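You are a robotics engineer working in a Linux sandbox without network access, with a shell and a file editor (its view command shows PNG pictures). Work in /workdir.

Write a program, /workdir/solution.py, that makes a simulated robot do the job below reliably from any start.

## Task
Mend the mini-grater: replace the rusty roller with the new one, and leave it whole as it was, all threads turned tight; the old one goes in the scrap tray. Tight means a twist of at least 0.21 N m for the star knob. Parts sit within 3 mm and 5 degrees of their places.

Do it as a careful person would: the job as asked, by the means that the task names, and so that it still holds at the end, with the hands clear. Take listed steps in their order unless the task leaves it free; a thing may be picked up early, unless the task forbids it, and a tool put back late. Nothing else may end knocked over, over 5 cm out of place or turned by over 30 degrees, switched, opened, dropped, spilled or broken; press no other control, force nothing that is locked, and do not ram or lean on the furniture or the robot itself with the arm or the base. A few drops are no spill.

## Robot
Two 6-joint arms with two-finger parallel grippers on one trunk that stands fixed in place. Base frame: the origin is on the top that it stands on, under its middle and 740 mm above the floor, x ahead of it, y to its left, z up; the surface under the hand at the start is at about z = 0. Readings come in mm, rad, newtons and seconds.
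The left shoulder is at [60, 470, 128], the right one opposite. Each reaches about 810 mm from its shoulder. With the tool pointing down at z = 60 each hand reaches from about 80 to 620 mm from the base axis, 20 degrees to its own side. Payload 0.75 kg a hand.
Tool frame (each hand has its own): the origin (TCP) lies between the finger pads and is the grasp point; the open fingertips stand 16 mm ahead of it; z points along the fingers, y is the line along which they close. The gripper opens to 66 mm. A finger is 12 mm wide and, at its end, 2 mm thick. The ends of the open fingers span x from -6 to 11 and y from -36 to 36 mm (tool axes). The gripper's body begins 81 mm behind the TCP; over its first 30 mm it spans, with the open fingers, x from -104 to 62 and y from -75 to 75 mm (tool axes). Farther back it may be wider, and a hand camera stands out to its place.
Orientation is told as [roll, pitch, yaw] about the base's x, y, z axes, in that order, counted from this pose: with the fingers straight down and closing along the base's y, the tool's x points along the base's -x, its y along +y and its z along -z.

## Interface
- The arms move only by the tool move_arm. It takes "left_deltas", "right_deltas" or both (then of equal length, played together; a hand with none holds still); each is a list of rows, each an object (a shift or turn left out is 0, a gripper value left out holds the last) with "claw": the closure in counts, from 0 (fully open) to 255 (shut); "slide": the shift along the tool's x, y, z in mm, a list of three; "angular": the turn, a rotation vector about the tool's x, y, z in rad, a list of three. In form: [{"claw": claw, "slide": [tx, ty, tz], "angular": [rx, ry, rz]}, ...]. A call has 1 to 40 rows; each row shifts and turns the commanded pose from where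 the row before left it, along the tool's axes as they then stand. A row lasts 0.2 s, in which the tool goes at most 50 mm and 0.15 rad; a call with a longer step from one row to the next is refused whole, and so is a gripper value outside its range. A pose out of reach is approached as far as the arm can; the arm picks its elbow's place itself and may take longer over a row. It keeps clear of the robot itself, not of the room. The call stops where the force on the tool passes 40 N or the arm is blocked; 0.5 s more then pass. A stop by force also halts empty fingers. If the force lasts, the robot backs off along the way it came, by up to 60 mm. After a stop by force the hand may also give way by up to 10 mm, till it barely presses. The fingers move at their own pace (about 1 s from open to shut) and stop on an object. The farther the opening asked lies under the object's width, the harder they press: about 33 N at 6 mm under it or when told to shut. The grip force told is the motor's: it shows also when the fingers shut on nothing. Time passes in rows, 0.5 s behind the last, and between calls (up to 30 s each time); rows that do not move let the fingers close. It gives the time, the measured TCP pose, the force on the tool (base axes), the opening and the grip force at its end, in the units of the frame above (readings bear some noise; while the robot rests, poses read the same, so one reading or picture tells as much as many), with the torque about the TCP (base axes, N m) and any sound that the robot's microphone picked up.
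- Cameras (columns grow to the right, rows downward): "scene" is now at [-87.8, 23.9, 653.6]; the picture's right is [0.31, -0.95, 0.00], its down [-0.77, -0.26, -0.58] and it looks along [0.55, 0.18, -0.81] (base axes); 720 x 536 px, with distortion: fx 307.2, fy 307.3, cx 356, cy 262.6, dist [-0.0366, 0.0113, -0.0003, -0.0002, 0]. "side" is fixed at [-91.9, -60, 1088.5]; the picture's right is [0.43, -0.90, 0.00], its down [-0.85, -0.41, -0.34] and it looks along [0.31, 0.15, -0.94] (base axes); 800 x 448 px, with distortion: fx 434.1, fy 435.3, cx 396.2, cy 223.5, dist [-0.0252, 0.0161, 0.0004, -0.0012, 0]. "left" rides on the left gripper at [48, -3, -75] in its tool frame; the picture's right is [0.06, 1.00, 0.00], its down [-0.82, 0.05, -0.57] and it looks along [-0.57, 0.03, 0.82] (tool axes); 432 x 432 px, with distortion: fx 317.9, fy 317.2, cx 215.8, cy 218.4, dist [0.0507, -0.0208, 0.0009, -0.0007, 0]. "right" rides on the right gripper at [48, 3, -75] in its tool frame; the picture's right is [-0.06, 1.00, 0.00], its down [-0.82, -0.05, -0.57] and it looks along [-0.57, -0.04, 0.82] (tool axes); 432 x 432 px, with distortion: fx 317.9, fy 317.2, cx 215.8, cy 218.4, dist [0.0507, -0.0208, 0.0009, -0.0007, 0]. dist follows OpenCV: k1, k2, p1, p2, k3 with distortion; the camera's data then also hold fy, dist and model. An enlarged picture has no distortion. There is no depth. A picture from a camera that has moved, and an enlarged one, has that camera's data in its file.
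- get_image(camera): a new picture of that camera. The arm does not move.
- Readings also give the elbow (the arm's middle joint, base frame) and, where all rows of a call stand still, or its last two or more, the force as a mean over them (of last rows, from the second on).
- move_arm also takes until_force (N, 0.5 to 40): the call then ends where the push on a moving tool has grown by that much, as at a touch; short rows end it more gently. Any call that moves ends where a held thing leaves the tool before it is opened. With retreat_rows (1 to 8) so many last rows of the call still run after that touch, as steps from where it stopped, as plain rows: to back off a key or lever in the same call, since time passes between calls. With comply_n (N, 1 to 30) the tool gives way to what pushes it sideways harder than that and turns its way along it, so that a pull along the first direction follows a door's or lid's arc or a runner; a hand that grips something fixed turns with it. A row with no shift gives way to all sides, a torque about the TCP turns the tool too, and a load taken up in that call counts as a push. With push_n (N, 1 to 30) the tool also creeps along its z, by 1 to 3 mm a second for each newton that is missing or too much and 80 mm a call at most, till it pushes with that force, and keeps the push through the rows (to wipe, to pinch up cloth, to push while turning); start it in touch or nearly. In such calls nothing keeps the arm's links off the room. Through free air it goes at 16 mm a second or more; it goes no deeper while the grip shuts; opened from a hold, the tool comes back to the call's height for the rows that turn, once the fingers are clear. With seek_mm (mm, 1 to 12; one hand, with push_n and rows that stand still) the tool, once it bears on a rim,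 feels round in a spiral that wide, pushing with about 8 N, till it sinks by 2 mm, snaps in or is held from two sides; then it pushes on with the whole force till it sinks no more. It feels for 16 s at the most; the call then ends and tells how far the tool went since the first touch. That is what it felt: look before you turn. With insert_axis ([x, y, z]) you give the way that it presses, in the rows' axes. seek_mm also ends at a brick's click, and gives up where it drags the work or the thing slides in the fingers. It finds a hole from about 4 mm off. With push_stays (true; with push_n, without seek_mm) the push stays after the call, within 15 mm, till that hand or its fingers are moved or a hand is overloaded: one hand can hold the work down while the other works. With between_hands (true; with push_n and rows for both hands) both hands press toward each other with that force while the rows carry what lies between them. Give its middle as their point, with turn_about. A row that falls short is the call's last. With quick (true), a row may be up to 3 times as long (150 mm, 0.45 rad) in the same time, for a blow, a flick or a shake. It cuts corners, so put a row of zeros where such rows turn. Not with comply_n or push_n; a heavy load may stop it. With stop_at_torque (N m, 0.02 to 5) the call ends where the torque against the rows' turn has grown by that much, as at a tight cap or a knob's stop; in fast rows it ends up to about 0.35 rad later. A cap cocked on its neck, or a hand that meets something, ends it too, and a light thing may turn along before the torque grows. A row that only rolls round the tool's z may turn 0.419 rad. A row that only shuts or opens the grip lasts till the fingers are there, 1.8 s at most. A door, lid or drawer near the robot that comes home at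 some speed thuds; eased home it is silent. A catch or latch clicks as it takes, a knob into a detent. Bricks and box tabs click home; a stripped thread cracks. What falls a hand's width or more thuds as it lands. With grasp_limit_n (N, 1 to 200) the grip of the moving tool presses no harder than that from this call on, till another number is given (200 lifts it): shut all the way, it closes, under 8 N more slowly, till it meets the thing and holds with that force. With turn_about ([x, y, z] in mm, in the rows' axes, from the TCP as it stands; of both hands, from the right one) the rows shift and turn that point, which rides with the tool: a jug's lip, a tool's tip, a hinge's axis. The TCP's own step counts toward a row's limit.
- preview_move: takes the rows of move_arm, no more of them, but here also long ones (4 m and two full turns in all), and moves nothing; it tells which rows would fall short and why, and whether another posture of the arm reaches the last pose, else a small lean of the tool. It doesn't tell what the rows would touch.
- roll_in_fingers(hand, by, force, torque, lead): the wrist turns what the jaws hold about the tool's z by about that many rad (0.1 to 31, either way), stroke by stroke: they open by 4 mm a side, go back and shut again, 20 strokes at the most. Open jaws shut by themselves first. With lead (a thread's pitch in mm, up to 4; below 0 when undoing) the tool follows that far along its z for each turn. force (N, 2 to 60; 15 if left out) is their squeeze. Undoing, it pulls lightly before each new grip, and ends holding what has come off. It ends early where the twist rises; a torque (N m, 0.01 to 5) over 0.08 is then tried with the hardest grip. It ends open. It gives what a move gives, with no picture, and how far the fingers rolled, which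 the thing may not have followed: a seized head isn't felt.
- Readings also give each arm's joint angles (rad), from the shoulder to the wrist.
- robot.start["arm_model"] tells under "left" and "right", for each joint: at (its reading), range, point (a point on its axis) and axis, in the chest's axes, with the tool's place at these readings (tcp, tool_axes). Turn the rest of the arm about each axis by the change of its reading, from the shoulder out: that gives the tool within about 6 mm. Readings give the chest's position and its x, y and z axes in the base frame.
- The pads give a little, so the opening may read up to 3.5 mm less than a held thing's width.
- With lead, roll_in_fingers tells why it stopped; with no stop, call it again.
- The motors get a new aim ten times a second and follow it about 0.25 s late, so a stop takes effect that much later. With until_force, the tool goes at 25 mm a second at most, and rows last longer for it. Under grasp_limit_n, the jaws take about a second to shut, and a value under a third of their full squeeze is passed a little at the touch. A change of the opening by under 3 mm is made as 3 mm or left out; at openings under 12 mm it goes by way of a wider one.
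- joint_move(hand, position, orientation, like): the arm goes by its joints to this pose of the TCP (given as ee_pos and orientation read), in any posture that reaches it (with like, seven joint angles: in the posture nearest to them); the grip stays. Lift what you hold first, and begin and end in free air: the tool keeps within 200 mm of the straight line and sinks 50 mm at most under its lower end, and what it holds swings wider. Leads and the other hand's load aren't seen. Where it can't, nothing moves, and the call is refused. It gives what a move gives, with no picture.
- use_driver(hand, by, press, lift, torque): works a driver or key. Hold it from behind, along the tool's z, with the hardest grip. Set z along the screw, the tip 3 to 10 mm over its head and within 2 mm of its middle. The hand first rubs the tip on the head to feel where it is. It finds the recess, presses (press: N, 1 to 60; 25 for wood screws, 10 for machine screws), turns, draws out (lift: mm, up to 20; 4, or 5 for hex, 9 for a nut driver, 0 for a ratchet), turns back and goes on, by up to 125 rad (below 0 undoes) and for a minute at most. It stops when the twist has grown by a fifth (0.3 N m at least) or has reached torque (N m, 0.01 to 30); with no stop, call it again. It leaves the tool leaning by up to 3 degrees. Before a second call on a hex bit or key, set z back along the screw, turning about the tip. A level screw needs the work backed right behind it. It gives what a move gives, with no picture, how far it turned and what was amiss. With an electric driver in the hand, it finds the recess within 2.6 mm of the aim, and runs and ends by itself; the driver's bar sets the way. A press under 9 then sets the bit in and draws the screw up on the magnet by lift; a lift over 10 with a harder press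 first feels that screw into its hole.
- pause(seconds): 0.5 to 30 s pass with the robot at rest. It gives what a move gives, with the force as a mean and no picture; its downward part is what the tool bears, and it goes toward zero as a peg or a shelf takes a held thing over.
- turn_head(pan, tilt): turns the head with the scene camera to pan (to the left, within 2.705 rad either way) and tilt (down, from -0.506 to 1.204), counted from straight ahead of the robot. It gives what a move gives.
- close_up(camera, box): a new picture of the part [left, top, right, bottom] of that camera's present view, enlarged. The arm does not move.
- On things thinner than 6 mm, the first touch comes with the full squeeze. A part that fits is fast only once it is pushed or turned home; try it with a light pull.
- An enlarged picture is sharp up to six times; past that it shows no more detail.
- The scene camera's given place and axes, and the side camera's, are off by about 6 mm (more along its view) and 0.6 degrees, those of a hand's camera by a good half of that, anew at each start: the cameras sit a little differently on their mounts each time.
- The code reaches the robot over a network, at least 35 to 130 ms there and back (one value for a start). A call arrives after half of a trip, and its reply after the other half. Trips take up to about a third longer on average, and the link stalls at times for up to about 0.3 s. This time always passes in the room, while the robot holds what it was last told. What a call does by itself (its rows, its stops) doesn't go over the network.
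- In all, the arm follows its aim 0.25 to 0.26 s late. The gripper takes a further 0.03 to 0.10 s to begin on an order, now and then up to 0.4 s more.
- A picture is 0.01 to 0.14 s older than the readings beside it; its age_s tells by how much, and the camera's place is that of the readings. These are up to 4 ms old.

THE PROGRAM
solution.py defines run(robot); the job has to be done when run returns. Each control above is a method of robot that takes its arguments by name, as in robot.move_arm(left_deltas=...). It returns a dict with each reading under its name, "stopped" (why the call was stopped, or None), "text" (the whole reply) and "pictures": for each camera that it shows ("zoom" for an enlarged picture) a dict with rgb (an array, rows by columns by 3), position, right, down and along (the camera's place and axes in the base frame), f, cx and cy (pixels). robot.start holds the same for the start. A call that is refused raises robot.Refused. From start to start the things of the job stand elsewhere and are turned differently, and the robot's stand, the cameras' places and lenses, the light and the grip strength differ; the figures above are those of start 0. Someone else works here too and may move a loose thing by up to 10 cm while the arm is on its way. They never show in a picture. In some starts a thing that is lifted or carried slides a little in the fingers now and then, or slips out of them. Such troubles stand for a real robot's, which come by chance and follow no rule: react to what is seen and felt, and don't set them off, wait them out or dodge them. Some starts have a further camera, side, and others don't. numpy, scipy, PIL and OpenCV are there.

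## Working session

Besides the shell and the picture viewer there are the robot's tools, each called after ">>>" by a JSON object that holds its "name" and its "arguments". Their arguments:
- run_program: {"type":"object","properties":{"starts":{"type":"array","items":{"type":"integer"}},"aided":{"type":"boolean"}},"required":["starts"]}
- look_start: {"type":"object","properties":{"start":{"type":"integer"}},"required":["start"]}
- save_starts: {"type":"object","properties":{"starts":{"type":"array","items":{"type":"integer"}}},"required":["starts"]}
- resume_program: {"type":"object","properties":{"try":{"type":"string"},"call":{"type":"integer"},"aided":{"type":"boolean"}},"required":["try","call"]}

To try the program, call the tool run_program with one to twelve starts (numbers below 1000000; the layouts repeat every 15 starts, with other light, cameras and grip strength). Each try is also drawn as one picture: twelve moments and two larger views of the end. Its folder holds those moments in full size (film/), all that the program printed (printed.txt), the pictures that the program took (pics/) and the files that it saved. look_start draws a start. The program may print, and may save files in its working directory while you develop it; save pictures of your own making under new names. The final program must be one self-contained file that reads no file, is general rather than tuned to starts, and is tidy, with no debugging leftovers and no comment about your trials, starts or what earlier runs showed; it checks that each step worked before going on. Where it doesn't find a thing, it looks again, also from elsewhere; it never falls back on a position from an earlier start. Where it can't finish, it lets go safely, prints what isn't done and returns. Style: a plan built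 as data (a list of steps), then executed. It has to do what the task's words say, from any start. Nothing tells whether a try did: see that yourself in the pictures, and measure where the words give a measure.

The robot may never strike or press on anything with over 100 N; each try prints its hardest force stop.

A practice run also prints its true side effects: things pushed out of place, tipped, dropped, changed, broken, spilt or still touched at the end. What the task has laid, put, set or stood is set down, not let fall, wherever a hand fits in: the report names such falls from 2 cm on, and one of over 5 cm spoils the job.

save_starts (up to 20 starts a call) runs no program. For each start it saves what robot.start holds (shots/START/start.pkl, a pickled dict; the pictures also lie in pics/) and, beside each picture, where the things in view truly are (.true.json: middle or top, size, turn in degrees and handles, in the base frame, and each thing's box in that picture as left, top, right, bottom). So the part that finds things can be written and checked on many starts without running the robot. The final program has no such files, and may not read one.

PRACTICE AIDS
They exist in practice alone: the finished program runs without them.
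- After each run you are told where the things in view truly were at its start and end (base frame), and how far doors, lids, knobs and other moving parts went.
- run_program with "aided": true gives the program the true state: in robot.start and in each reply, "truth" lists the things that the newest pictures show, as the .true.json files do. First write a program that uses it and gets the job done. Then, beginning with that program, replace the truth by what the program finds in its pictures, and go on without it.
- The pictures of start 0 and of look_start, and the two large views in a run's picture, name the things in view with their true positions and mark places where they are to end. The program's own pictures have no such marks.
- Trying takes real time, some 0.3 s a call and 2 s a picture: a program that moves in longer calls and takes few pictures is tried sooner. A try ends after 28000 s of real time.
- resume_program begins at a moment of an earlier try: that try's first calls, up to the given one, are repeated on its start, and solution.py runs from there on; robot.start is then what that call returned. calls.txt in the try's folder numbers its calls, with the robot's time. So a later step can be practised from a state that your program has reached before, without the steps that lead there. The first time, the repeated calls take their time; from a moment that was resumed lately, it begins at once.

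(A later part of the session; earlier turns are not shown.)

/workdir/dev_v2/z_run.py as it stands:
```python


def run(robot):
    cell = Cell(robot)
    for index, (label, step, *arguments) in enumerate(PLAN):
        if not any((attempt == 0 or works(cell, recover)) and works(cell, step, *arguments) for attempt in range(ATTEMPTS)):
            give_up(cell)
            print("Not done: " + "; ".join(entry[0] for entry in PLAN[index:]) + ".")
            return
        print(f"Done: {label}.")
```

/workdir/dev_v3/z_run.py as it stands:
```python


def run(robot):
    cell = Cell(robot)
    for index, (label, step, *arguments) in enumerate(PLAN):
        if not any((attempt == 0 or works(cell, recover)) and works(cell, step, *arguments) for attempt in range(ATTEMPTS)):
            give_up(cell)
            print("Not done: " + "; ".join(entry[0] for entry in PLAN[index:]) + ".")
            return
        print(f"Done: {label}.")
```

```bash
cd /workdir; ls runs | tail -4; cut -c1-190 runs/044_start214/printed.txt | head -120
```

```text
042_start223
043_start214
043_start215
044_start214
restore /workdir/ckpt/749.0_314.8_334.5_278.3_269.4_-81.6_114.7.pkl 749.0_314.7_334.3_278.2_269.4_-81.8_114.8
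shove with right [25.75  3.7  16.3 ] 0
   travel right [255.67 -84.06 118.63] [255.67 -84.06 122.65] [ 300.9  -111.78  126.12] [ 380.93 -160.82  124.21] [ 408.77 -177.88  118.19] [ 471.4  -216.26   67.28]
   sight clamp 1.0 230 0.51 0.21 [ 0.53 -0.48  0.53 -0.18 -0.25  0.01]
   sight clamp 1.0 229 0.51 0.21 [-0.17  0.21 -0.17  0.07  0.16 -0.12]
   lined up in 0 [-0.5  -0.08 -0.18 -0.02 -0.  ]
   draw -0.0,1.0,4.3|-11 -0.6,0.9,10.1|-10 -1.1,0.5,16.3|-10
   grip clamp 3.9 [0.91, 0.9] 151 [ 0.39 -0.22 -0.63  0.52  0.5  -0.08]
   travel right [ 471.1  -216.11   47.33] [ 447.01 -147.29  104.61] [ 447.01 -147.29   56.87]
   grip clamp 3.9 [0.91, 0.91] 150 [ 1.19 -0.06  0.02  0.91  0.1  -0.16]
   lower -0.3,0.3,4.8|6 -0.2,0.3,4.4|14 -0.1,0.3,4.1|15
   sight clamp 0.99 221 0.49 0.23 [-0.34  0.59 -0.18 -0.37  0.05  0.03]
   travel right [ 447.1  -143.77   71.68] [ 300. -330.  280.]
   grater 0.85 [ 0.6  -0.07 -0.17  0.    0.02  0.06]
   still tray 0.99 140 [ 1.56  0.08 -1.09  0.58  1.12  0.06]
   still roller rest 0.89 305 [ 3.97  0.83 -1.88 -0.16 -0.12 -0.49]
   still left knob 0.85 138 [ 1.05  2.26 -2.28 -0.41  2.17 -0.31]
   still right knob 0.93 132 [-0.67 -0.12 -2.33  0.11  2.35 -1.22]
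   still hopper 0.98 445 [-0.7  -2.34 -3.21 -0.32 -0.32  0.11]
   still clamp 0.94 299 [-1.34 -1.36 -4.38  0.3  -0.09  0.02]
   still rusty roller 0.84 240 [-0.79 -0.93 -0.05 -0.32 -0.01 -0.37]
== behind motor
   grip choice clamp right 1.23 23 0 0 [25.75  3.7  16.3 ]
   travel right [ 297.83 -330.39  279.46] [ 446.57 -146.3    68.33]
   sight clamp 0.97 244 0.57 0.23 [ 0.19  0.83 -0.7  -0.53  0.2  -0.07]
   sight clamp 0.97 232 0.54 0.22 [-0.07 -0.33  0.38 -0.55  0.18  0.02]
   lined up in 0 [ 0.01 -0.33  0.14 -0.32  0.35]
   draw 0.5,0.2,4.2|-10 -0.0,0.1,10.8|-12 0.2,0.3,17.1|-11
   grip clamp 3.9 [0.9, 0.91] 149 [ 1.   -0.25  0.1   0.79  0.6  -0.19]
   travel right [ 447.36 -144.9    47.54] [ 447.36 -144.9   109.21] [ 472.24 -215.59   56.42]
   grip clamp 3.9 [0.91, 0.89] 150 [-0.53  0.03  0.23  0.06  0.04  0.25]
   lower 0.4,-0.0,4.5|9 0.3,-0.0,4.3|16
   sight clamp 1.0 227 0.5 0.21 [-0.51  1.11 -0.93 -0.03  0.18 -0.18]
   grip choice clamp right 3.16 58 0 0 [ 0.   0.  16.3]
   travel right [ 472.6  -215.03   71.28] [ 446.36 -219.61   67.66]
   sight clamp 0.93 339 0.79 0.45 [-0.02 -0.74 -0.79  0.15  0.34  0.06]
   sight clamp 0.93 341 0.8 0.46 [-0.07  0.19  0.05  0.18  0.22 -0.05]
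   lined up in 0 [ 0.12 -0.52 -0.02 -0.05 -0.15]
   draw -0.1,0.2,4.4|-10 -0.8,-0.4,9.6|-10 -0.9,-0.2,15.9|-11
   grip clamp 55.4 [0.96, 0.96] 324 [ 0.65 -0.24 -0.49 -0.03 -0.1   0.05]
   travel right [ 445.55 -219.85   46.88] [ 446.43 -219.57   57.7 ]
   grip clamp 55.4 [0.96, 0.96] 326 [-0.28 -0.15  0.21 -0.08  0.02 -0.02]
   lower 0.9,-0.2,3.1|6 0.8,-0.2,2.7|17
   sight clamp 0.92 338 0.79 0.45 [-0.63 -0.09 -0.11  0.19  0.13  0.12]
== again
shove with right [ 25.75 -24.41  18.36] 36
   travel right [ 447.04 -219.45   69.31] [ 472.64 -245.32   69.02]
   sight clamp 0.99 266 0.59 0.24 [ 1.44  0.38  1.72  0.25  0.1  -0.07]
   sight clamp 0.99 258 0.57 0.22 [-0.    0.04 -0.45  0.22  0.07 -0.02]
   lined up in 0 [-0.2  -0.57 -0.07 -0.08  0.  ]
   draw -0.8,-0.4,3.8|-11 -0.9,-0.4,10.2|-11 -0.7,-0.5,15.6|-11
   grip clamp 3.9 [0.98, 0.98] 120 [-0.12 -0.03 -0.83 -0.26 -0.34  0.11]
   travel right [ 474.32 -244.98   50.27] [514.13 -39.26  60.26]
   grip clamp 3.9 [0.94, 0.94] 118 [-0.28 -0.26 -0.45  0.63  0.04 -0.14]
   lower 1.1,-0.1,5.0|5 1.4,-0.0,4.1|10 1.8,0.4,3.6|12
   sight clamp 0.99 262 0.58 0.24 [-0.99  0.49 -1.07  0.24  0.54  0.61]
   travel right [516.76 -37.94  69.4 ] [ 300. -330.  280.]
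   grater 0.86 [ 0.01  0.03 -0.19  0.02  0.05 -0.01]
   still tray 0.99 140 [ 1.57  0.1  -1.05  0.56  1.11  0.05]
   still roller rest 0.88 305 [ 3.93  0.91 -1.8  -0.16 -0.06 -0.47]
   still left knob 0.83 138 [ 1.07  2.3  -2.25 -0.34  2.16 -0.27]
   still right knob 0.93 133 [-0.55 -0.14 -2.43  0.12  2.28 -1.16]
   still hopper 0.98 445 [-0.64 -2.32 -3.23 -0.33 -0.32  0.1 ]
   still clamp 0.98 497 [-1.39 -2.97 -3.56 -0.01 -0.04 -0.08]
   still rusty roller 0.85 240 [-0.71 -0.88 -0.12 -0.31 -0.01 -0.38]
== far
   grip choice clamp right 0.68 42 36 0 [-0.   -6.41 18.36]
   travel right [ 298.83 -331.38  279.73] [489.55 -20.65  69.93]
   sight clamp 0.97 293 0.69 0.46 [-0.16 -1.1   0.25  0.01  0.17 -0.18]
   sight clamp 0.98 301 0.71 0.44 [ 0.3  -0.33 -0.2   0.01  0.21 -0.  ]
   lined up in 1 [-0.54 -0.    0.03 -0.36  0.04]
   lined up in 0 [ 0.01 -0.06 -0.07 -0.07  0.1 ]
   draw 0.4,-0.8,4.8|-9 -0.1,-1.1,9.3|-10 -0.3,-0.7,15.8|-11
   grip clamp 55.4 [0.97, 0.97] 323 [-0.76 -0.42  0.5   0.   -0.09  0.04]
   travel right [489.46 -22.9   50.6 ] [ 454.43 -408.3    61.02]
   grip clamp 55.4 [0.95, 0.95] 321 [ 1.21  0.32 -0.51 -0.16 -0.08 -0.07]
   lower 0.3,0.1,4.8|8 0.3,0.1,4.3|12 0.2,0.4,4.4|19
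   sight clamp 0.99 280 0.66 0.44 [-0.16  1.02  0.19  0.18 -0.14  0.09]
   grip choice clamp right 3.15 82 0 0 [ 0.   0.  16.3]
   travel right [ 455.33 -405.53   72.54] [ 454.94 -399.17   69.15]
   sight clamp 0.95 339 0.79 0.45 [-1.53 -0.27 -1.25  0.11  0.5   0.02]
   sight clamp 0.96 339 0.79 0.45 [-0.09 -0.2  -0.49  0.19  0.29 -0.05]
   lined up in 0 [-0.08 -0.44  0.   -0.05  0.11]
   draw -1.1,-0.1,4.0|-11 -0.9,-0.2,9.6|-12 -0.6,-0.3,17.3|-8
   grip clamp 55.4 [0.96, 0.96] 326 [ 0.1  -0.11 -0.35  0.16 -0.22  0.12]
   travel right [ 454.08 -399.71   48.84] [ 411.44 -332.    119.72] [253.68 -81.47 149.1 ]
   bearings right [254.79 -82.04 145.43] 0.74 252 [ 0.07  0.8  -1.77  0.47 -0.42  0.07]
   grip clamp 55.4 [0.91, 0.91] 332 [-0.05 -0.27 -0.21 -0.67  0.03 -0.12]
   lined up in 0 [-0.65  0.09  0.05  0.19  0.19]
   bearings right [253.82 -81.61 133.16] 0.77 247 [-0.4  -0.31 -0.09  0.2  -0.37  0.07]
   grip clamp 55.4 [0.89, 0.89] 332 [ 0.13 -0.02 -0.51 -0.43  0.01 -0.2 ]
   cross 0.86 [ 0.01 -0.   -0.79  0.02  0.28  0.04] 0.99 129 [-0.49 -0.21  0.45  0.22  0.47 -0.26]
   lined up in 1 [-0.05  0.32  0.29  0.38  0.16]
   sink [-0.06 -0.34 -3.23 -0.62 -0.23 -0.2 ] -4.3
   grip clamp 55.4 [0.86, 0.86] 327 [-0.18 -0.19  1.14  0.04  0.28 -0.24]
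   lower 0.1,0.3,12.2|0 0.3,-0.0,7.4|4 0.0,-0.3,-0.3|5 0.3,-0.1,-1.1|10 0.8,0.3,-1.9|19
   bearings right [254.29 -80.63 133.38] 0.77 315 [ 0.48 -0.47 -0.92  0.38  0.44  0.31]
   sight clamp 0.87 315 0.73 0.38 [ 0.11  0.45 -1.1  -0.25  2.06  0.32]
== put on the clamp



                                                                                                                                                                                              
```

```bash
cd /workdir; python3 dev/final.py; cp solution.py dev/final_v3.py.txt; grep -n "pinched\|jaws(" solution.py; timeout 540 env OMP_NUM_THREADS=1 python3 dev/mock.py plain a b 2>&1 | grep -v "grip choice\|^Done" | cut -c1-330
```

```text
undefined set()
unused defs set()
unused attrs set()
unused in back_off {'cell'}
unused in put_down_here {'cell'}
unused in twins {'T'}
unused in spin {'T'}
unused in pinched {'grip'}
unused in jaws {'grip'}
unused in next_tools {'parked', 'grip'}
unused in next_tools {'parked'}
unused in next_tools {'grip'}
long []
2041 lines
672:        width = self.load.pinched(self.load.grip)[1]
783:            self.fingers(part.jaws(part.grip))
1062:    def pinched(self, grip):
1066:    def jaws(self, grip):
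1097:    def pinched(self, grip):
1099:            return super().pinched(grip)
1121:    def pinched(self, grip):
1123:        return super().pinched(grip) if abs(aside) < self.RAIL / 2 else ([np.copysign(self.RAIL, aside), 0, 5], 4.0)
1125:    def jaws(self, grip):
1126:        return min(self.opening, self.pinched(grip)[1] + 22)
1560:    return T if isinstance(part, Roller) or (tilt(T) > 168 * DEG and part.pinched(grip)[1] == part.width) else None
1576:    bulks = {opening: gripper_bulk(opening) for opening in {part.jaws(grip) for grip in part.grips()}}
1580:        T, parked, bulk = lying @ inv(grip), stance(part, grip), bulks[part.jaws(grip)]
1607:    fingers = np.vstack([apply(P, gripper_bulk(part.jaws(inv(P)))) for P in tools])
1660:        hand.fingers(part.jaws(part.grip))
1662:    part.grip[1, 3] -= apply(part.grip, part.pinched(part.grip)[0])[1]
1667:        hand.fingers(part.jaws(part.grip))
1675:    cell.travel(hand, part.drawn_back(part.T @ inv(grip), APPROACH), part.jaws(grip))
1701:                ghost = Thing("gripper", gripper_screen(part.jaws(options[0][2])))
1730:    hand.fingers(part.jaws(part.grip))
===== plain
554 {'left knob': [0.0, 0.0, -0.06, -0.0, -0.0], 'right knob': [0.0, 0.0, -0.06, 0.0, 0.0], 'hopper': [0.0, -0.0, 0.0, 0.0, -0.0], 'clamp': [0.0, -0.0, 0.0, -0.0, 0.0], 'rusty roller': [-20.0, 270.0, -36.75, -0.0, -0.0], 'new roller': [0.0, -0.7, 0.0, 0.0, -0.0]} {'left knob': np.float64(-17.49932367585704), 'right knob': np.flo
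===== a
*** slip new roller
Trouble: the new roller slipped out of the fingers.
*** moved right knob
*** slip left knob
Trouble: the left knob slipped out of the fingers.
624 {'left knob': [0.0, 0.0, -0.06, 0.0, 0.0], 'right knob': [0.0, 0.0, -0.06, 0.0, 0.0], 'hopper': [-0.0, 0.0, 0.0, -0.0, 0.0], 'clamp': [0.0, 0.0, 0.0, -0.0, -0.0], 'rusty roller': [-20.0, 270.0, -36.75, -0.0, 0.0], 'new roller': [0.0, -0.7, 0.0, 0.0, -0.0]} {'left knob': np.float64(-17.499320630465807), 'right knob': np.float
===== b
*** slip rusty roller
Trouble: the rusty roller slipped out of the fingers.
*** slip right knob
Trouble: the right knob slipped out of the fingers.
616 {'left knob': [0.0, 0.0, -0.06, -0.0, -0.0], 'right knob': [0.0, 0.0, -0.06, 0.0, 0.0], 'hopper': [-0.0, -0.0, -0.0, -0.0, -0.0], 'clamp': [-0.0, -0.0, 0.0, 0.0, 0.0], 'rusty roller': [-20.0, 270.0, -36.75, 0.0, 0.0], 'new roller': [-0.0, -0.7, 0.0, -0.0, 0.0]} {'left knob': np.float64(-17.499319706313358), 'right knob': np.
```

>>> {"name": "run_program", "arguments": {"starts": [224,225,226,227,228,229,230,231,232,233,234,235]}}

```text
start 224: the program ran to its end; ended at 1392 s after 693 calls; force stops 0; side effects: none; picture: runs/045_start224/film.png
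truly, at the start (base frame, mm): new roller middle [200.0, -244.0, 33.0], turned 166.0 degrees; red bearing clamp middle [265.0, -30.0, 86.0], turned -90.0 degrees; steel hopper middle [265.0, -30.0, 128.0], turned -90.0 degrees; star knob middle [265.0, 58.0, 104.0], turned -90.0 degrees; star knob middle [265.0, -118.0, 104.0], turned -90.0 degrees; rusty roller middle [266.0, -30.0, 74.0], turned -90.0 degrees; scrap tray top [245.0, 240.0, 16.0], turned -90.0 degrees; green grater frame middle [307.0, -30.0, 60.0], turned -90.0 degrees; scrap tray middle [245.0, 240.0, 25.0], turned -90.0 degrees; beige work board middle [335.0, -30.0, 6.0], turned -90.0 degrees; roller rest middle [265.0, -280.0, 29.0], turned -90.0 degrees; grater leaflet middle [630.0, 191.0, 133.0], turned -90.0 degrees
truly, at the end (base frame, mm): new roller middle [265.0, -28.0, 74.0], turned -90.0 degrees; red bearing clamp middle [265.0, -28.0, 85.0], turned -90.0 degrees; steel hopper middle [265.0, -28.0, 128.0], turned -90.0 degrees; star knob middle [265.0, 59.0, 104.0], turned 94.0 degrees; star knob middle [265.0, -117.0, 104.0], turned 151.0 degrees; rusty roller middle [249.0, 240.0, 37.0], turned -90.0 degrees; scrap tray top [245.0, 241.0, 16.0], turned -90.0 degrees; roller rest middle [265.0, -279.0, 29.0], turned -90.0 degrees; scrap tray middle [245.0, 241.0, 25.0], turned -90.0 degrees; green grater frame middle [307.0, -29.0, 60.0], turned -90.0 degrees; grater leaflet middle [630.0, 191.0, 133.0], turned -90.0 degrees; beige work board middle [335.0, -29.0, 6.0], turned -90.0 degrees
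Done: find the grater.
Done: calibrate the arms on the grater.
Done: find the board, the tray and the new roller.
Done: take off the left knob.
Done: take off the right knob.
Done: take off the hopper.
Done: take off the clamp.
Done: lay the rusty roller in the scrap tray.
Done: put in the new roller.
Done: put on the clamp.
Done: put on the hopper.
Done: put on the left knob.
Done: turn the left knob tight.
Done: put on the right knob.
Done: turn the right knob tight.
Done: look the work over with the hands clear.

start 225: the program ran to its end; ended at 1447 s after 725 calls; force stops 0; side effects: none; picture: runs/045_start225/film.png
truly, at the start (base frame, mm): new roller middle [204.0, -208.0, 33.0], turned -163.0 degrees; red bearing clamp middle [265.0, 20.0, 86.0], turned -90.0 degrees; steel hopper middle [265.0, 20.0, 128.0], turned -90.0 degrees; star knob middle [265.0, 108.0, 104.0], turned -90.0 degrees; star knob middle [265.0, -68.0, 104.0], turned -90.0 degrees; rusty roller middle [266.0, 20.0, 74.0], turned -90.0 degrees; scrap tray top [245.0, 290.0, 16.0], turned -90.0 degrees; green grater frame middle [307.0, 20.0, 60.0], turned -90.0 degrees; scrap tray middle [245.0, 290.0, 25.0], turned -90.0 degrees; beige work board middle [335.0, 20.0, 6.0], turned -90.0 degrees; roller rest middle [265.0, -230.0, 29.0], turned -90.0 degrees
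truly, at the end (base frame, mm): new roller middle [265.0, 22.0, 74.0], turned -90.0 degrees; red bearing clamp middle [266.0, 21.0, 85.0], turned -90.0 degrees; steel hopper middle [264.0, 21.0, 128.0], turned -90.0 degrees; star knob middle [265.0, 108.0, 104.0], turned 80.0 degrees; star knob middle [265.0, -68.0, 104.0], turned 138.0 degrees; rusty roller middle [249.0, 286.0, 37.0], turned -90.0 degrees; scrap tray top [245.0, 290.0, 16.0], turned -90.0 degrees; scrap tray middle [245.0, 290.0, 25.0], turned -90.0 degrees; roller rest middle [266.0, -229.0, 29.0], turned -90.0 degrees; green grater frame middle [307.0, 20.0, 60.0], turned -90.0 degrees; grater leaflet middle [635.0, 260.0, 133.0], turned -90.0 degrees; beige work board middle [335.0, 20.0, 6.0], turned -90.0 degrees
Done: find the grater.
Done: calibrate the arms on the grater.
Done: find the board, the tray and the new roller.
Done: take off the left knob.
Done: take off the right knob.
Done: take off the hopper.
Done: take off the clamp.
Done: lay the rusty roller in the scrap tray.
Done: put in the new roller.
Done: put on the clamp.
Done: put on the hopper.
Done: put on the left knob.
Done: turn the left knob tight.
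Done: put on the right knob.
Done: turn the right knob tight.
Done: look the work over with the hands clear.

start 226: the program ran to its end; ended at 1428 s after 752 calls; force stops 0; side effects: none; picture: runs/045_start226/film.png
truly, at the start (base frame, mm): new roller middle [180.0, -172.0, 33.0], turned 163.0 degrees; red bearing clamp middle [265.0, 120.0, 86.0], turned -90.0 degrees; steel hopper middle [265.0, 120.0, 128.0], turned -90.0 degrees; star knob middle [265.0, 208.0, 104.0], turned -90.0 degrees; star knob middle [265.0, 32.0, 104.0], turned -90.0 degrees; rusty roller middle [266.0, 120.0, 74.0], turned -90.0 degrees; scrap tray top [245.0, 390.0, 16.0], turned -90.0 degrees; scrap tray middle [245.0, 390.0, 25.0], turned -90.0 degrees; green grater frame middle [307.0, 120.0, 60.0], turned -90.0 degrees; beige work board middle [335.0, 120.0, 6.0], turned -90.0 degrees; grater leaflet middle [629.0, 409.0, 133.0], turned -88.0 degrees
truly, at the end (base frame, mm): new roller middle [265.0, 122.0, 74.0], turned -90.0 degrees; red bearing clamp middle [265.0, 121.0, 85.0], turned -90.0 degrees; steel hopper middle [265.0, 120.0, 128.0], turned -91.0 degrees; star knob middle [265.0, 208.0, 104.0], turned 98.0 degrees; star knob middle [265.0, 32.0, 104.0], turned 141.0 degrees; rusty roller middle [250.0, 388.0, 37.0], turned -90.0 degrees; scrap tray top [246.0, 390.0, 16.0], turned -90.0 degrees; scrap tray middle [246.0, 390.0, 25.0], turned -90.0 degrees; green grater frame middle [308.0, 120.0, 60.0], turned -90.0 degrees; roller rest middle [265.0, -130.0, 29.0], turned -90.0 degrees; beige work board middle [335.0, 120.0, 6.0], turned -90.0 degrees; grater leaflet middle [629.0, 409.0, 133.0], turned -88.0 degrees
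Done: find the grater.
Done: calibrate the arms on the grater.
Done: find the board, the tray and the new roller.
Done: take off the left knob.
Done: take off the right knob.
Done: take off the hopper.
Done: take off the clamp.
Done: lay the rusty roller in the scrap tray.
Done: put in the new roller.
Done: put on the clamp.
Done: put on the hopper.
Done: put on the left knob.
Done: turn the left knob tight.
Done: put on the right knob.
Done: turn the right knob tight.
Done: look the work over with the hands clear.

start 227: the program ran to its end; ended at 1503 s after 767 calls; force stops 0; side effects: none; picture: runs/045_start227/film.png
truly, at the start (base frame, mm): new roller middle [205.0, -70.0, 33.0], turned 126.0 degrees; red bearing clamp middle [265.0, 120.0, 86.0], turned -90.0 degrees; steel hopper middle [265.0, 120.0, 128.0], turned -90.0 degrees; star knob middle [265.0, 208.0, 104.0], turned -90.0 degrees; star knob middle [265.0, 32.0, 104.0], turned -90.0 degrees; rusty roller middle [266.0, 120.0, 74.0], turned -90.0 degrees; scrap tray top [245.0, 390.0, 16.0], turned -90.0 degrees; scrap tray middle [245.0, 390.0, 25.0], turned -90.0 degrees; grater leaflet middle [621.0, 351.0, 133.0], turned -90.0 degrees; green grater frame middle [307.0, 120.0, 60.0], turned -90.0 degrees; beige work board middle [335.0, 120.0, 6.0], turned -90.0 degrees
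truly, at the end (base frame, mm): new roller middle [265.0, 118.0, 74.0], turned -90.0 degrees; red bearing clamp middle [265.0, 120.0, 85.0], turned -90.0 degrees; steel hopper middle [265.0, 120.0, 128.0], turned -90.0 degrees; star knob middle [265.0, 208.0, 104.0], turned 109.0 degrees; star knob middle [265.0, 32.0, 104.0], turned 65.0 degrees; rusty roller middle [248.0, 387.0, 37.0], turned -90.0 degrees; scrap tray top [245.0, 390.0, 16.0], turned -90.0 degrees; scrap tray middle [245.0, 390.0, 25.0], turned -90.0 degrees; green grater frame middle [307.0, 120.0, 60.0], turned -90.0 degrees; roller rest middle [265.0, -130.0, 29.0], turned -90.0 degrees; beige work board middle [335.0, 120.0, 6.0], turned -90.0 degrees; grater leaflet middle [621.0, 351.0, 133.0], turned -90.0 degrees
Done: find the grater.
Done: calibrate the arms on the grater.
Done: find the board, the tray and the new roller.
Done: take off the left knob.
Done: take off the right knob.
Done: take off the hopper.
Done: take off the clamp.
Done: lay the rusty roller in the scrap tray.
Done: put in the new roller.
Done: put on the clamp.
Done: put on the hopper.
Done: put on the left knob.
Done: turn the left knob tight.
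Done: put on the right knob.
Done: turn the right knob tight.
Done: look the work over with the hands clear.

start 228: the program ran to its end; ended at 1426 s after 722 calls; force stops 0; side effects: none; picture: runs/045_start228/film.png
truly, at the start (base frame, mm): new roller middle [220.0, -265.0, 33.0], turned 86.0 degrees; red bearing clamp middle [265.0, -30.0, 86.0], turned -90.0 degrees; steel hopper middle [265.0, -30.0, 128.0], turned -90.0 degrees; star knob middle [265.0, 58.0, 104.0], turned -90.0 degrees; star knob middle [265.0, -118.0, 104.0], turned -90.0 degrees; rusty roller middle [266.0, -30.0, 74.0], turned -90.0 degrees; scrap tray top [245.0, 240.0, 16.0], turned -90.0 degrees; green grater frame middle [307.0, -30.0, 60.0], turned -90.0 degrees; beige work board middle [335.0, -30.0, 6.0], turned -90.0 degrees; scrap tray middle [245.0, 240.0, 25.0], turned -90.0 degrees; roller rest middle [265.0, -280.0, 29.0], turned -90.0 degrees; grater leaflet middle [635.0, 210.0, 133.0], turned -90.0 degrees
truly, at the end (base frame, mm): new roller middle [266.0, -28.0, 74.0], turned -90.0 degrees; red bearing clamp middle [266.0, -28.0, 85.0], turned -90.0 degrees; steel hopper middle [266.0, -28.0, 128.0], turned -90.0 degrees; star knob middle [265.0, 59.0, 104.0], turned 78.0 degrees; star knob middle [265.0, -117.0, 104.0], turned -174.0 degrees; rusty roller middle [250.0, 237.0, 37.0], turned -89.0 degrees; scrap tray top [246.0, 241.0, 16.0], turned -90.0 degrees; roller rest middle [265.0, -279.0, 29.0], turned -90.0 degrees; scrap tray middle [246.0, 241.0, 25.0], turned -90.0 degrees; green grater frame middle [308.0, -29.0, 60.0], turned -90.0 degrees; grater leaflet middle [635.0, 210.0, 133.0], turned -90.0 degrees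; beige work board middle [335.0, -29.0, 6.0], turned -90.0 degrees
Done: find the grater.
Done: calibrate the arms on the grater.
Done: find the board, the tray and the new roller.
Done: take off the left knob.
Done: take off the right knob.
Done: take off the hopper.
Done: take off the clamp.
Done: lay the rusty roller in the scrap tray.
Done: put in the new roller.
Done: put on the clamp.
Done: put on the hopper.
Done: put on the left knob.
Done: turn the left knob tight.
Done: put on the right knob.
Done: turn the right knob tight.
Done: look the work over with the hands clear.

start 229: the program ran to its end; ended at 1265 s after 687 calls; force stops 6, the hardest at 60 N; side effects: none; picture: runs/045_start229/film.png
truly, at the start (base frame, mm): new roller middle [222.0, -342.0, 36.0], turned 38.0 degrees; red bearing clamp middle [265.0, -80.0, 86.0], turned -90.0 degrees; steel hopper middle [265.0, -80.0, 128.0], turned -90.0 degrees; star knob middle [265.0, 8.0, 104.0], turned -90.0 degrees; star knob middle [265.0, -168.0, 104.0], turned -90.0 degrees; rusty roller middle [266.0, -80.0, 74.0], turned -90.0 degrees; scrap tray top [245.0, 190.0, 16.0], turned -90.0 degrees; green grater frame middle [307.0, -80.0, 60.0], turned -90.0 degrees; roller rest middle [265.0, -330.0, 29.0], turned -90.0 degrees; beige work board middle [335.0, -80.0, 6.0], turned -90.0 degrees; scrap tray middle [245.0, 190.0, 25.0], turned -90.0 degrees
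truly, at the end (base frame, mm): new roller middle [264.0, -81.0, 74.0], turned -90.0 degrees; red bearing clamp middle [263.0, -81.0, 86.0], turned -90.0 degrees; steel hopper middle [263.0, -80.0, 128.0], turned -90.0 degrees; star knob middle [264.0, 7.0, 104.0], turned 66.0 degrees; star knob middle [260.0, -255.0, 23.0], turned 136.0 degrees; rusty roller middle [248.0, 189.0, 37.0], turned -90.0 degrees; scrap tray top [245.0, 189.0, 16.0], turned -90.0 degrees; roller rest middle [270.0, -324.0, 29.0], turned -92.0 degrees; scrap tray middle [245.0, 189.0, 25.0], turned -90.0 degrees; green grater frame middle [307.0, -81.0, 60.0], turned -90.0 degrees; beige work board middle [335.0, -80.0, 6.0], turned -90.0 degrees; grater leaflet middle [632.0, 172.0, 133.0], turned -90.0 degrees
Done: find the grater.
Done: calibrate the arms on the grater.
Done: find the board, the tray and the new roller.
Done: take off the left knob.
Done: take off the right knob.
Done: take off the hopper.
Done: take off the clamp.
Done: lay the rusty roller in the scrap tray.
Done: put in the new roller.
Done: put on the clamp.
Done: put on the hopper.
Done: put on the left knob.
Done: turn the left knob tight.
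Trouble: the right arm was stopped: stopped in row 4 (right hand): the force on the tool passed its limit at 56 N (the readings are from after the stop); the commanded pose is now the measured one.
Trouble: the right arm was stopped: stopped in row 4 (right hand): the force on the tool passed its limit at 54 N (the readings are from after the stop); the commanded pose is now the measured one.
Trouble: the right arm was stopped: stopped in row 3 (right hand): the force on the tool passed its limit at 56 N (the readings are from after the stop); the commanded pose is now the measured one.
Trouble: the right arm was stopped: stopped in row 3 (right hand): the force on the tool passed its limit at 46 N (the readings are from after the stop); the commanded pose is now the measured one.
Trouble: the right arm was stopped: stopped in row 4 (right hand): the force on the tool passed its limit at 60 N (the readings are from after the stop); the commanded pose is now the measured one.
Trouble: the right arm was stopped: stopped in row 4 (right hand): the force on the tool passed its limit at 48 N (the readings are from after the stop); the commanded pose is now the measured one.
Not done: put on the right knob; turn the right knob tight; look the work over with the hands clear.

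start 230: the program ran to its end; ended at 1509 s after 729 calls; force stops 0; side effects: none; picture: runs/045_start230/film.png
truly, at the start (base frame, mm): new roller middle [215.0, -326.0, 36.0], turned 31.0 degrees; red bearing clamp middle [265.0, -80.0, 86.0], turned -90.0 degrees; steel hopper middle [265.0, -80.0, 128.0], turned -90.0 degrees; star knob middle [265.0, 8.0, 104.0], turned -90.0 degrees; star knob middle [265.0, -168.0, 104.0], turned -90.0 degrees; rusty roller middle [266.0, -80.0, 74.0], turned -90.0 degrees; scrap tray top [245.0, 190.0, 16.0], turned -90.0 degrees; roller rest middle [265.0, -330.0, 29.0], turned -90.0 degrees; green grater frame middle [307.0, -80.0, 60.0], turned -90.0 degrees; beige work board middle [335.0, -80.0, 6.0], turned -90.0 degrees; scrap tray middle [245.0, 190.0, 25.0], turned -90.0 degrees
truly, at the end (base frame, mm): new roller middle [264.0, -80.0, 74.0], turned -90.0 degrees; red bearing clamp middle [265.0, -79.0, 85.0], turned -90.0 degrees; steel hopper middle [265.0, -80.0, 128.0], turned -90.0 degrees; star knob middle [265.0, 8.0, 104.0], turned 112.0 degrees; star knob middle [265.0, -168.0, 104.0], turned 68.0 degrees; rusty roller middle [248.0, 189.0, 37.0], turned -90.0 degrees; scrap tray top [245.0, 190.0, 16.0], turned -90.0 degrees; roller rest middle [267.0, -329.0, 29.0], turned -91.0 degrees; scrap tray middle [245.0, 190.0, 25.0], turned -90.0 degrees; green grater frame middle [307.0, -80.0, 60.0], turned -90.0 degrees; beige work board middle [335.0, -80.0, 6.0], turned -90.0 degrees; grater leaflet middle [631.0, 115.0, 133.0], turned -89.0 degrees
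Done: find the grater.
Done: calibrate the arms on the grater.
Done: find the board, the tray and the new roller.
Done: take off the left knob.
Done: take off the right knob.
Done: take off the hopper.
Done: take off the clamp.
Done: lay the rusty roller in the scrap tray.
Done: put in the new roller.
Done: put on the clamp.
Done: put on the hopper.
Done: put on the left knob.
Done: turn the left knob tight.
Done: put on the right knob.
Done: turn the right knob tight.
Done: look the work over with the hands clear.

start 231: the program ran to its end; ended at 1493 s after 743 calls; force stops 0; side effects: none; picture: runs/045_start231/film.png
truly, at the start (base frame, mm): new roller middle [172.0, -231.0, 33.0], turned 26.0 degrees; red bearing clamp middle [265.0, -30.0, 86.0], turned -90.0 degrees; steel hopper middle [265.0, -30.0, 128.0], turned -90.0 degrees; star knob middle [265.0, 58.0, 104.0], turned -90.0 degrees; star knob middle [265.0, -118.0, 104.0], turned -90.0 degrees; rusty roller middle [266.0, -30.0, 74.0], turned -90.0 degrees; scrap tray top [245.0, 240.0, 16.0], turned -90.0 degrees; green grater frame middle [307.0, -30.0, 60.0], turned -90.0 degrees; beige work board middle [335.0, -30.0, 6.0], turned -90.0 degrees; roller rest middle [265.0, -280.0, 29.0], turned -90.0 degrees; scrap tray middle [245.0, 240.0, 25.0], turned -90.0 degrees; grater leaflet middle [635.0, 210.0, 133.0], turned -90.0 degrees
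truly, at the end (base frame, mm): new roller middle [264.0, -29.0, 74.0], turned -90.0 degrees; red bearing clamp middle [264.0, -30.0, 85.0], turned -90.0 degrees; steel hopper middle [265.0, -29.0, 128.0], turned -90.0 degrees; star knob middle [265.0, 59.0, 104.0], turned 66.0 degrees; star knob middle [265.0, -117.0, 104.0], turned 94.0 degrees; rusty roller middle [248.0, 235.0, 37.0], turned -90.0 degrees; scrap tray top [245.0, 240.0, 16.0], turned -90.0 degrees; roller rest middle [265.0, -280.0, 29.0], turned -90.0 degrees; scrap tray middle [245.0, 240.0, 25.0], turned -90.0 degrees; green grater frame middle [307.0, -29.0, 60.0], turned -90.0 degrees; grater leaflet middle [635.0, 210.0, 133.0], turned -90.0 degrees; beige work board middle [335.0, -30.0, 6.0], turned -90.0 degrees
Done: find the grater.
Done: calibrate the arms on the grater.
Done: find the board, the tray and the new roller.
Done: take off the left knob.
Done: take off the right knob.
Done: take off the hopper.
Trouble: the clamp slipped out of the fingers.
Done: take off the clamp.
Done: lay the rusty roller in the scrap tray.
Done: put in the new roller.
Done: put on the clamp.
Done: put on the hopper.
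Done: put on the left knob.
Done: turn the left knob tight.
Done: put on the right knob.
Done: turn the right knob tight.
Done: look the work over with the hands clear.

start 232: the program ran to its end; ended at 1443 s after 718 calls; force stops 0; side effects: none; picture: runs/045_start232/film.png
truly, at the start (base frame, mm): new roller middle [168.0, -213.0, 33.0], turned -97.0 degrees; red bearing clamp middle [265.0, -30.0, 86.0], turned -90.0 degrees; steel hopper middle [265.0, -30.0, 128.0], turned -90.0 degrees; star knob middle [265.0, 58.0, 104.0], turned -90.0 degrees; star knob middle [265.0, -118.0, 104.0], turned -90.0 degrees; rusty roller middle [266.0, -30.0, 74.0], turned -90.0 degrees; scrap tray top [245.0, 240.0, 16.0], turned -90.0 degrees; green grater frame middle [307.0, -30.0, 60.0], turned -90.0 degrees; roller rest middle [265.0, -280.0, 29.0], turned -90.0 degrees; scrap tray middle [245.0, 240.0, 25.0], turned -90.0 degrees; beige work board middle [335.0, -30.0, 6.0], turned -90.0 degrees; grater leaflet middle [626.0, 186.0, 133.0], turned -91.0 degrees
truly, at the end (base frame, mm): new roller middle [265.0, -30.0, 74.0], turned -90.0 degrees; red bearing clamp middle [265.0, -31.0, 85.0], turned -90.0 degrees; steel hopper middle [265.0, -30.0, 128.0], turned -90.0 degrees; star knob middle [265.0, 58.0, 104.0], turned 37.0 degrees; star knob middle [265.0, -118.0, 104.0], turned 171.0 degrees; rusty roller middle [250.0, 238.0, 37.0], turned -90.0 degrees; scrap tray top [245.0, 240.0, 16.0], turned -90.0 degrees; roller rest middle [265.0, -280.0, 29.0], turned -90.0 degrees; scrap tray middle [245.0, 240.0, 25.0], turned -90.0 degrees; green grater frame middle [308.0, -30.0, 60.0], turned -90.0 degrees; grater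 leaflet middle [626.0, 186.0, 133.0], turned -91.0 degrees; beige work board middle [335.0, -30.0, 6.0], turned -90.0 degrees
Done: find the grater.
Done: calibrate the arms on the grater.
Done: find the board, the tray and the new roller.
Done: take off the left knob.
Done: take off the right knob.
Done: take off the hopper.
Done: take off the clamp.
Done: lay the rusty roller in the scrap tray.
Trouble: the new roller is not where it was.
Done: put in the new roller.
Done: put on the clamp.
Done: put on the hopper.
Done: put on the left knob.
Done: turn the left knob tight.
Done: put on the right knob.
Done: turn the right knob tight.
Done: look the work over with the hands clear.

start 233: the program ran to its end; ended at 1409 s after 733 calls; force stops 0; side effects: none; picture: runs/045_start233/film.png
truly, at the start (base frame, mm): new roller middle [203.0, -105.0, 33.0], turned -133.0 degrees; red bearing clamp middle [265.0, 120.0, 86.0], turned -90.0 degrees; steel hopper middle [265.0, 120.0, 128.0], turned -90.0 degrees; star knob middle [265.0, 208.0, 104.0], turned -90.0 degrees; star knob middle [265.0, 32.0, 104.0], turned -90.0 degrees; rusty roller middle [266.0, 120.0, 74.0], turned -90.0 degrees; scrap tray top [245.0, 390.0, 16.0], turned -90.0 degrees; scrap tray middle [245.0, 390.0, 25.0], turned -90.0 degrees; green grater frame middle [307.0, 120.0, 60.0], turned -90.0 degrees; beige work board middle [335.0, 120.0, 6.0], turned -90.0 degrees; grater leaflet middle [623.0, 343.0, 133.0], turned -90.0 degrees
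truly, at the end (base frame, mm): new roller middle [266.0, 117.0, 74.0], turned -90.0 degrees; red bearing clamp middle [268.0, 118.0, 85.0], turned -90.0 degrees; steel hopper middle [267.0, 118.0, 128.0], turned -90.0 degrees; star knob middle [267.0, 207.0, 104.0], turned 83.0 degrees; star knob middle [267.0, 31.0, 104.0], turned 142.0 degrees; rusty roller middle [250.0, 387.0, 37.0], turned -90.0 degrees; scrap tray top [247.0, 389.0, 16.0], turned -90.0 degrees; scrap tray middle [247.0, 389.0, 25.0], turned -90.0 degrees; green grater frame middle [309.0, 119.0, 60.0], turned -90.0 degrees; roller rest middle [266.0, -131.0, 29.0], turned -90.0 degrees; beige work board middle [336.0, 119.0, 6.0], turned -90.0 degrees; grater leaflet middle [623.0, 343.0, 133.0], turned -90.0 degrees
Done: find the grater.
Done: calibrate the arms on the grater.
Done: find the board, the tray and the new roller.
Done: take off the left knob.
Done: take off the right knob.
Done: take off the hopper.
Done: take off the clamp.
Done: lay the rusty roller in the scrap tray.
Done: put in the new roller.
Done: put on the clamp.
Done: put on the hopper.
Done: put on the left knob.
Done: turn the left knob tight.
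Done: put on the right knob.
Done: turn the right knob tight.
Done: look the work over with the hands clear.

start 234: the program ran to its end; ended at 1454 s after 722 calls; force stops 0; side effects: none; picture: runs/045_start234/film.png
truly, at the start (base frame, mm): new roller middle [189.0, -208.0, 33.0], turned -170.0 degrees; red bearing clamp middle [265.0, 20.0, 86.0], turned -90.0 degrees; steel hopper middle [265.0, 20.0, 128.0], turned -90.0 degrees; star knob middle [265.0, 108.0, 104.0], turned -90.0 degrees; star knob middle [265.0, -68.0, 104.0], turned -90.0 degrees; rusty roller middle [266.0, 20.0, 74.0], turned -90.0 degrees; scrap tray top [245.0, 290.0, 16.0], turned -90.0 degrees; green grater frame middle [307.0, 20.0, 60.0], turned -90.0 degrees; beige work board middle [335.0, 20.0, 6.0], turned -90.0 degrees; scrap tray middle [245.0, 290.0, 25.0], turned -90.0 degrees; roller rest middle [265.0, -230.0, 29.0], turned -90.0 degrees
truly, at the end (base frame, mm): new roller middle [266.0, 21.0, 74.0], turned -90.0 degrees; red bearing clamp middle [265.0, 21.0, 85.0], turned -90.0 degrees; steel hopper middle [265.0, 21.0, 128.0], turned -90.0 degrees; star knob middle [265.0, 109.0, 104.0], turned 130.0 degrees; star knob middle [265.0, -67.0, 104.0], turned 154.0 degrees; rusty roller middle [250.0, 288.0, 37.0], turned -90.0 degrees; scrap tray top [245.0, 290.0, 16.0], turned -90.0 degrees; scrap tray middle [245.0, 290.0, 25.0], turned -90.0 degrees; roller rest middle [265.0, -230.0, 29.0], turned -90.0 degrees; grater leaflet middle [635.0, 276.0, 133.0], turned -90.0 degrees; green grater frame middle [308.0, 21.0, 60.0], turned -90.0 degrees; beige work board middle [335.0, 20.0, 6.0], turned -90.0 degrees
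Done: find the grater.
Done: calibrate the arms on the grater.
Done: find the board, the tray and the new roller.
Done: take off the left knob.
Done: take off the right knob.
Done: take off the hopper.
Done: take off the clamp.
Done: lay the rusty roller in the scrap tray.
Done: put in the new roller.
Done: put on the clamp.
Done: put on the hopper.
Done: put on the left knob.
Done: turn the left knob tight.
Done: put on the right knob.
Done: turn the right knob tight.
Done: look the work over with the hands clear.

start 235: the program ran to its end; ended at 1498 s after 748 calls; force stops 0; side effects: none; picture: runs/045_start235/film.png
truly, at the start (base frame, mm): new roller middle [194.0, -127.0, 33.0], turned 12.0 degrees; red bearing clamp middle [265.0, 120.0, 86.0], turned -90.0 degrees; steel hopper middle [265.0, 120.0, 128.0], turned -90.0 degrees; star knob middle [265.0, 208.0, 104.0], turned -90.0 degrees; star knob middle [265.0, 32.0, 104.0], turned -90.0 degrees; rusty roller middle [266.0, 120.0, 74.0], turned -90.0 degrees; scrap tray top [245.0, 390.0, 16.0], turned -90.0 degrees; scrap tray middle [245.0, 390.0, 25.0], turned -90.0 degrees; green grater frame middle [307.0, 120.0, 60.0], turned -90.0 degrees; beige work board middle [335.0, 120.0, 6.0], turned -90.0 degrees; grater leaflet middle [631.0, 367.0, 133.0], turned -92.0 degrees
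truly, at the end (base frame, mm): new roller middle [264.0, 121.0, 74.0], turned -90.0 degrees; red bearing clamp middle [264.0, 120.0, 85.0], turned -90.0 degrees; steel hopper middle [265.0, 120.0, 128.0], turned -91.0 degrees; star knob middle [265.0, 208.0, 104.0], turned 97.0 degrees; star knob middle [265.0, 32.0, 104.0], turned 141.0 degrees; rusty roller middle [248.0, 384.0, 37.0], turned -90.0 degrees; scrap tray top [245.0, 390.0, 16.0], turned -90.0 degrees; scrap tray middle [245.0, 390.0, 25.0], turned -90.0 degrees; green grater frame middle [307.0, 120.0, 60.0], turned -90.0 degrees; roller rest middle [265.0, -130.0, 29.0], turned -90.0 degrees; beige work board middle [335.0, 120.0, 6.0], turned -90.0 degrees; grater leaflet middle [631.0, 367.0, 133.0], turned -92.0 degrees
Done: find the grater.
Done: calibrate the arms on the grater.
Done: find the board, the tray and the new roller.
Done: take off the left knob.
Done: take off the right knob.
Done: take off the hopper.
Done: take off the clamp.
Done: lay the rusty roller in the scrap tray.
Done: put in the new roller.
Done: put on the clamp.
Done: put on the hopper.
Done: put on the left knob.
Done: turn the left knob tight.
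Done: put on the right knob.
Done: turn the right knob tight.
Done: look the work over with the hands clear.
```

```bash
cd /workdir; d=runs/045_start229; ls $d; tail -n 100 $d/calls.txt | cut -c1-200; ls $d/pics | tail -90 | grep png | tr '\n' ' '
```

```text
calls.txt
film
film.png
pics
printed.txt
solution.py
588 1122.1 s move_arm
589 1124.9 s move_arm
590 1128.0 s move_arm
591 1130.8 s move_arm
592 1133.8 s move_arm
593 1136.6 s move_arm
594 1139.8 s move_arm
595 1142.7 s move_arm
596 1146.4 s move_arm
597 1147.8 s move_arm
598 1149.3 s move_arm
599 1152.1 s move_arm
600 1153.7 s move_arm
601 1155.2 s move_arm
602 1156.6 s move_arm
603 1158.0 s move_arm
604 1159.4 s move_arm
605 1160.8 s move_arm
606 1161.7 s move_arm
607 1162.7 s move_arm
608 1164.1 s move_arm
609 1164.2 s close_up
610 1164.9 s close_up
611 1167.6 s move_arm
612 1168.7 s move_arm
613 1169.5 s move_arm
614 1171.8 s move_arm
615 1173.4 s move_arm
616 1174.6 s move_arm
617 1174.7 s close_up
618 1175.9 s move_arm
619 1176.8 s move_arm
620 1176.9 s close_up
621 1178.5 s move_arm
622 1180.3 s move_arm
623 1182.6 s move_arm
624 1182.7 s close_up
625 1183.7 s close_up
626 1184.3 s close_up
627 1185.0 s close_up
628 1189.8 s move_arm
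629 1189.8 s close_up
630 1191.1 s move_arm
631 1191.2 s close_up
632 1193.0 s move_arm
633 1194.8 s move_arm
634 1197.1 s move_arm
635 1197.2 s close_up
636 1198.4 s close_up
637 1199.2 s close_up
638 1200.0 s close_up
639 1204.9 s move_arm
640 1205.0 s close_up
641 1206.3 s move_arm
642 1207.1 s move_arm
643 1208.0 s move_arm
644 1208.8 s move_arm
645 1208.9 s close_up
646 1210.5 s move_arm
647 1212.3 s move_arm
648 1214.6 s move_arm
649 1214.7 s close_up
650 1215.8 s close_up
651 1216.5 s close_up
652 1217.2 s close_up
653 1222.0 s move_arm
654 1222.1 s close_up
655 1223.3 s move_arm
656 1224.1 s move_arm
657 1224.2 s close_up
658 1225.8 s move_arm
659 1227.7 s move_arm
660 1229.9 s move_arm
661 1230.1 s close_up
662 1231.2 s close_up
663 1231.9 s close_up
664 1232.7 s close_up
665 1238.0 s move_arm
666 1238.1 s close_up
667 1239.4 s move_arm
668 1239.5 s close_up
669 1241.2 s move_arm
670 1243.1 s move_arm
671 1245.4 s move_arm
672 1245.5 s close_up
673 1246.7 s close_up
674 1247.3 s close_up
675 1248.1 s close_up
676 1252.8 s move_arm
677 1253.0 s close_up
678 1254.2 s move_arm
679 1255.1 s move_arm
680 1255.9 s move_arm
681 1256.7 s move_arm
682 1256.8 s close_up
683 1258.5 s move_arm
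684 1260.3 s move_arm
685 1262.6 s move_arm
686 1263.6 s move_arm
687 1264.9 s move_arm
535_zoom.png 542_zoom.png 544_zoom.png 545_zoom.png 552_zoom.png 554_zoom.png 555_zoom.png 560_zoom.png 566_zoom.png 567_zoom.png 570_zoom.png 667_zoom.png 668_zoom.png 676_zoom.png 679_zoom.png 683_zoom.png 684_zoom.png 685_zoom.png 686_zoom.png 688_zoom.png 690_zoom.png 694_zoom.png 695_zoom.png 696_zoom.png 697_zoom.png 699_zoom.png 704_zoom.png 708_zoom.png 709_zoom.png 710_zoom.png 711_zoom.png 713_zoom.png 716_zoom.png 721_zoom.png 722_zoom.png 723_zoom.png 724_zoom.png 726_zoom.png 728_zoom.png 732_zoom.png 733_zoom.png 734_zoom.png 735_zoom.png 737_zoom.png 742_zoom.png 
```

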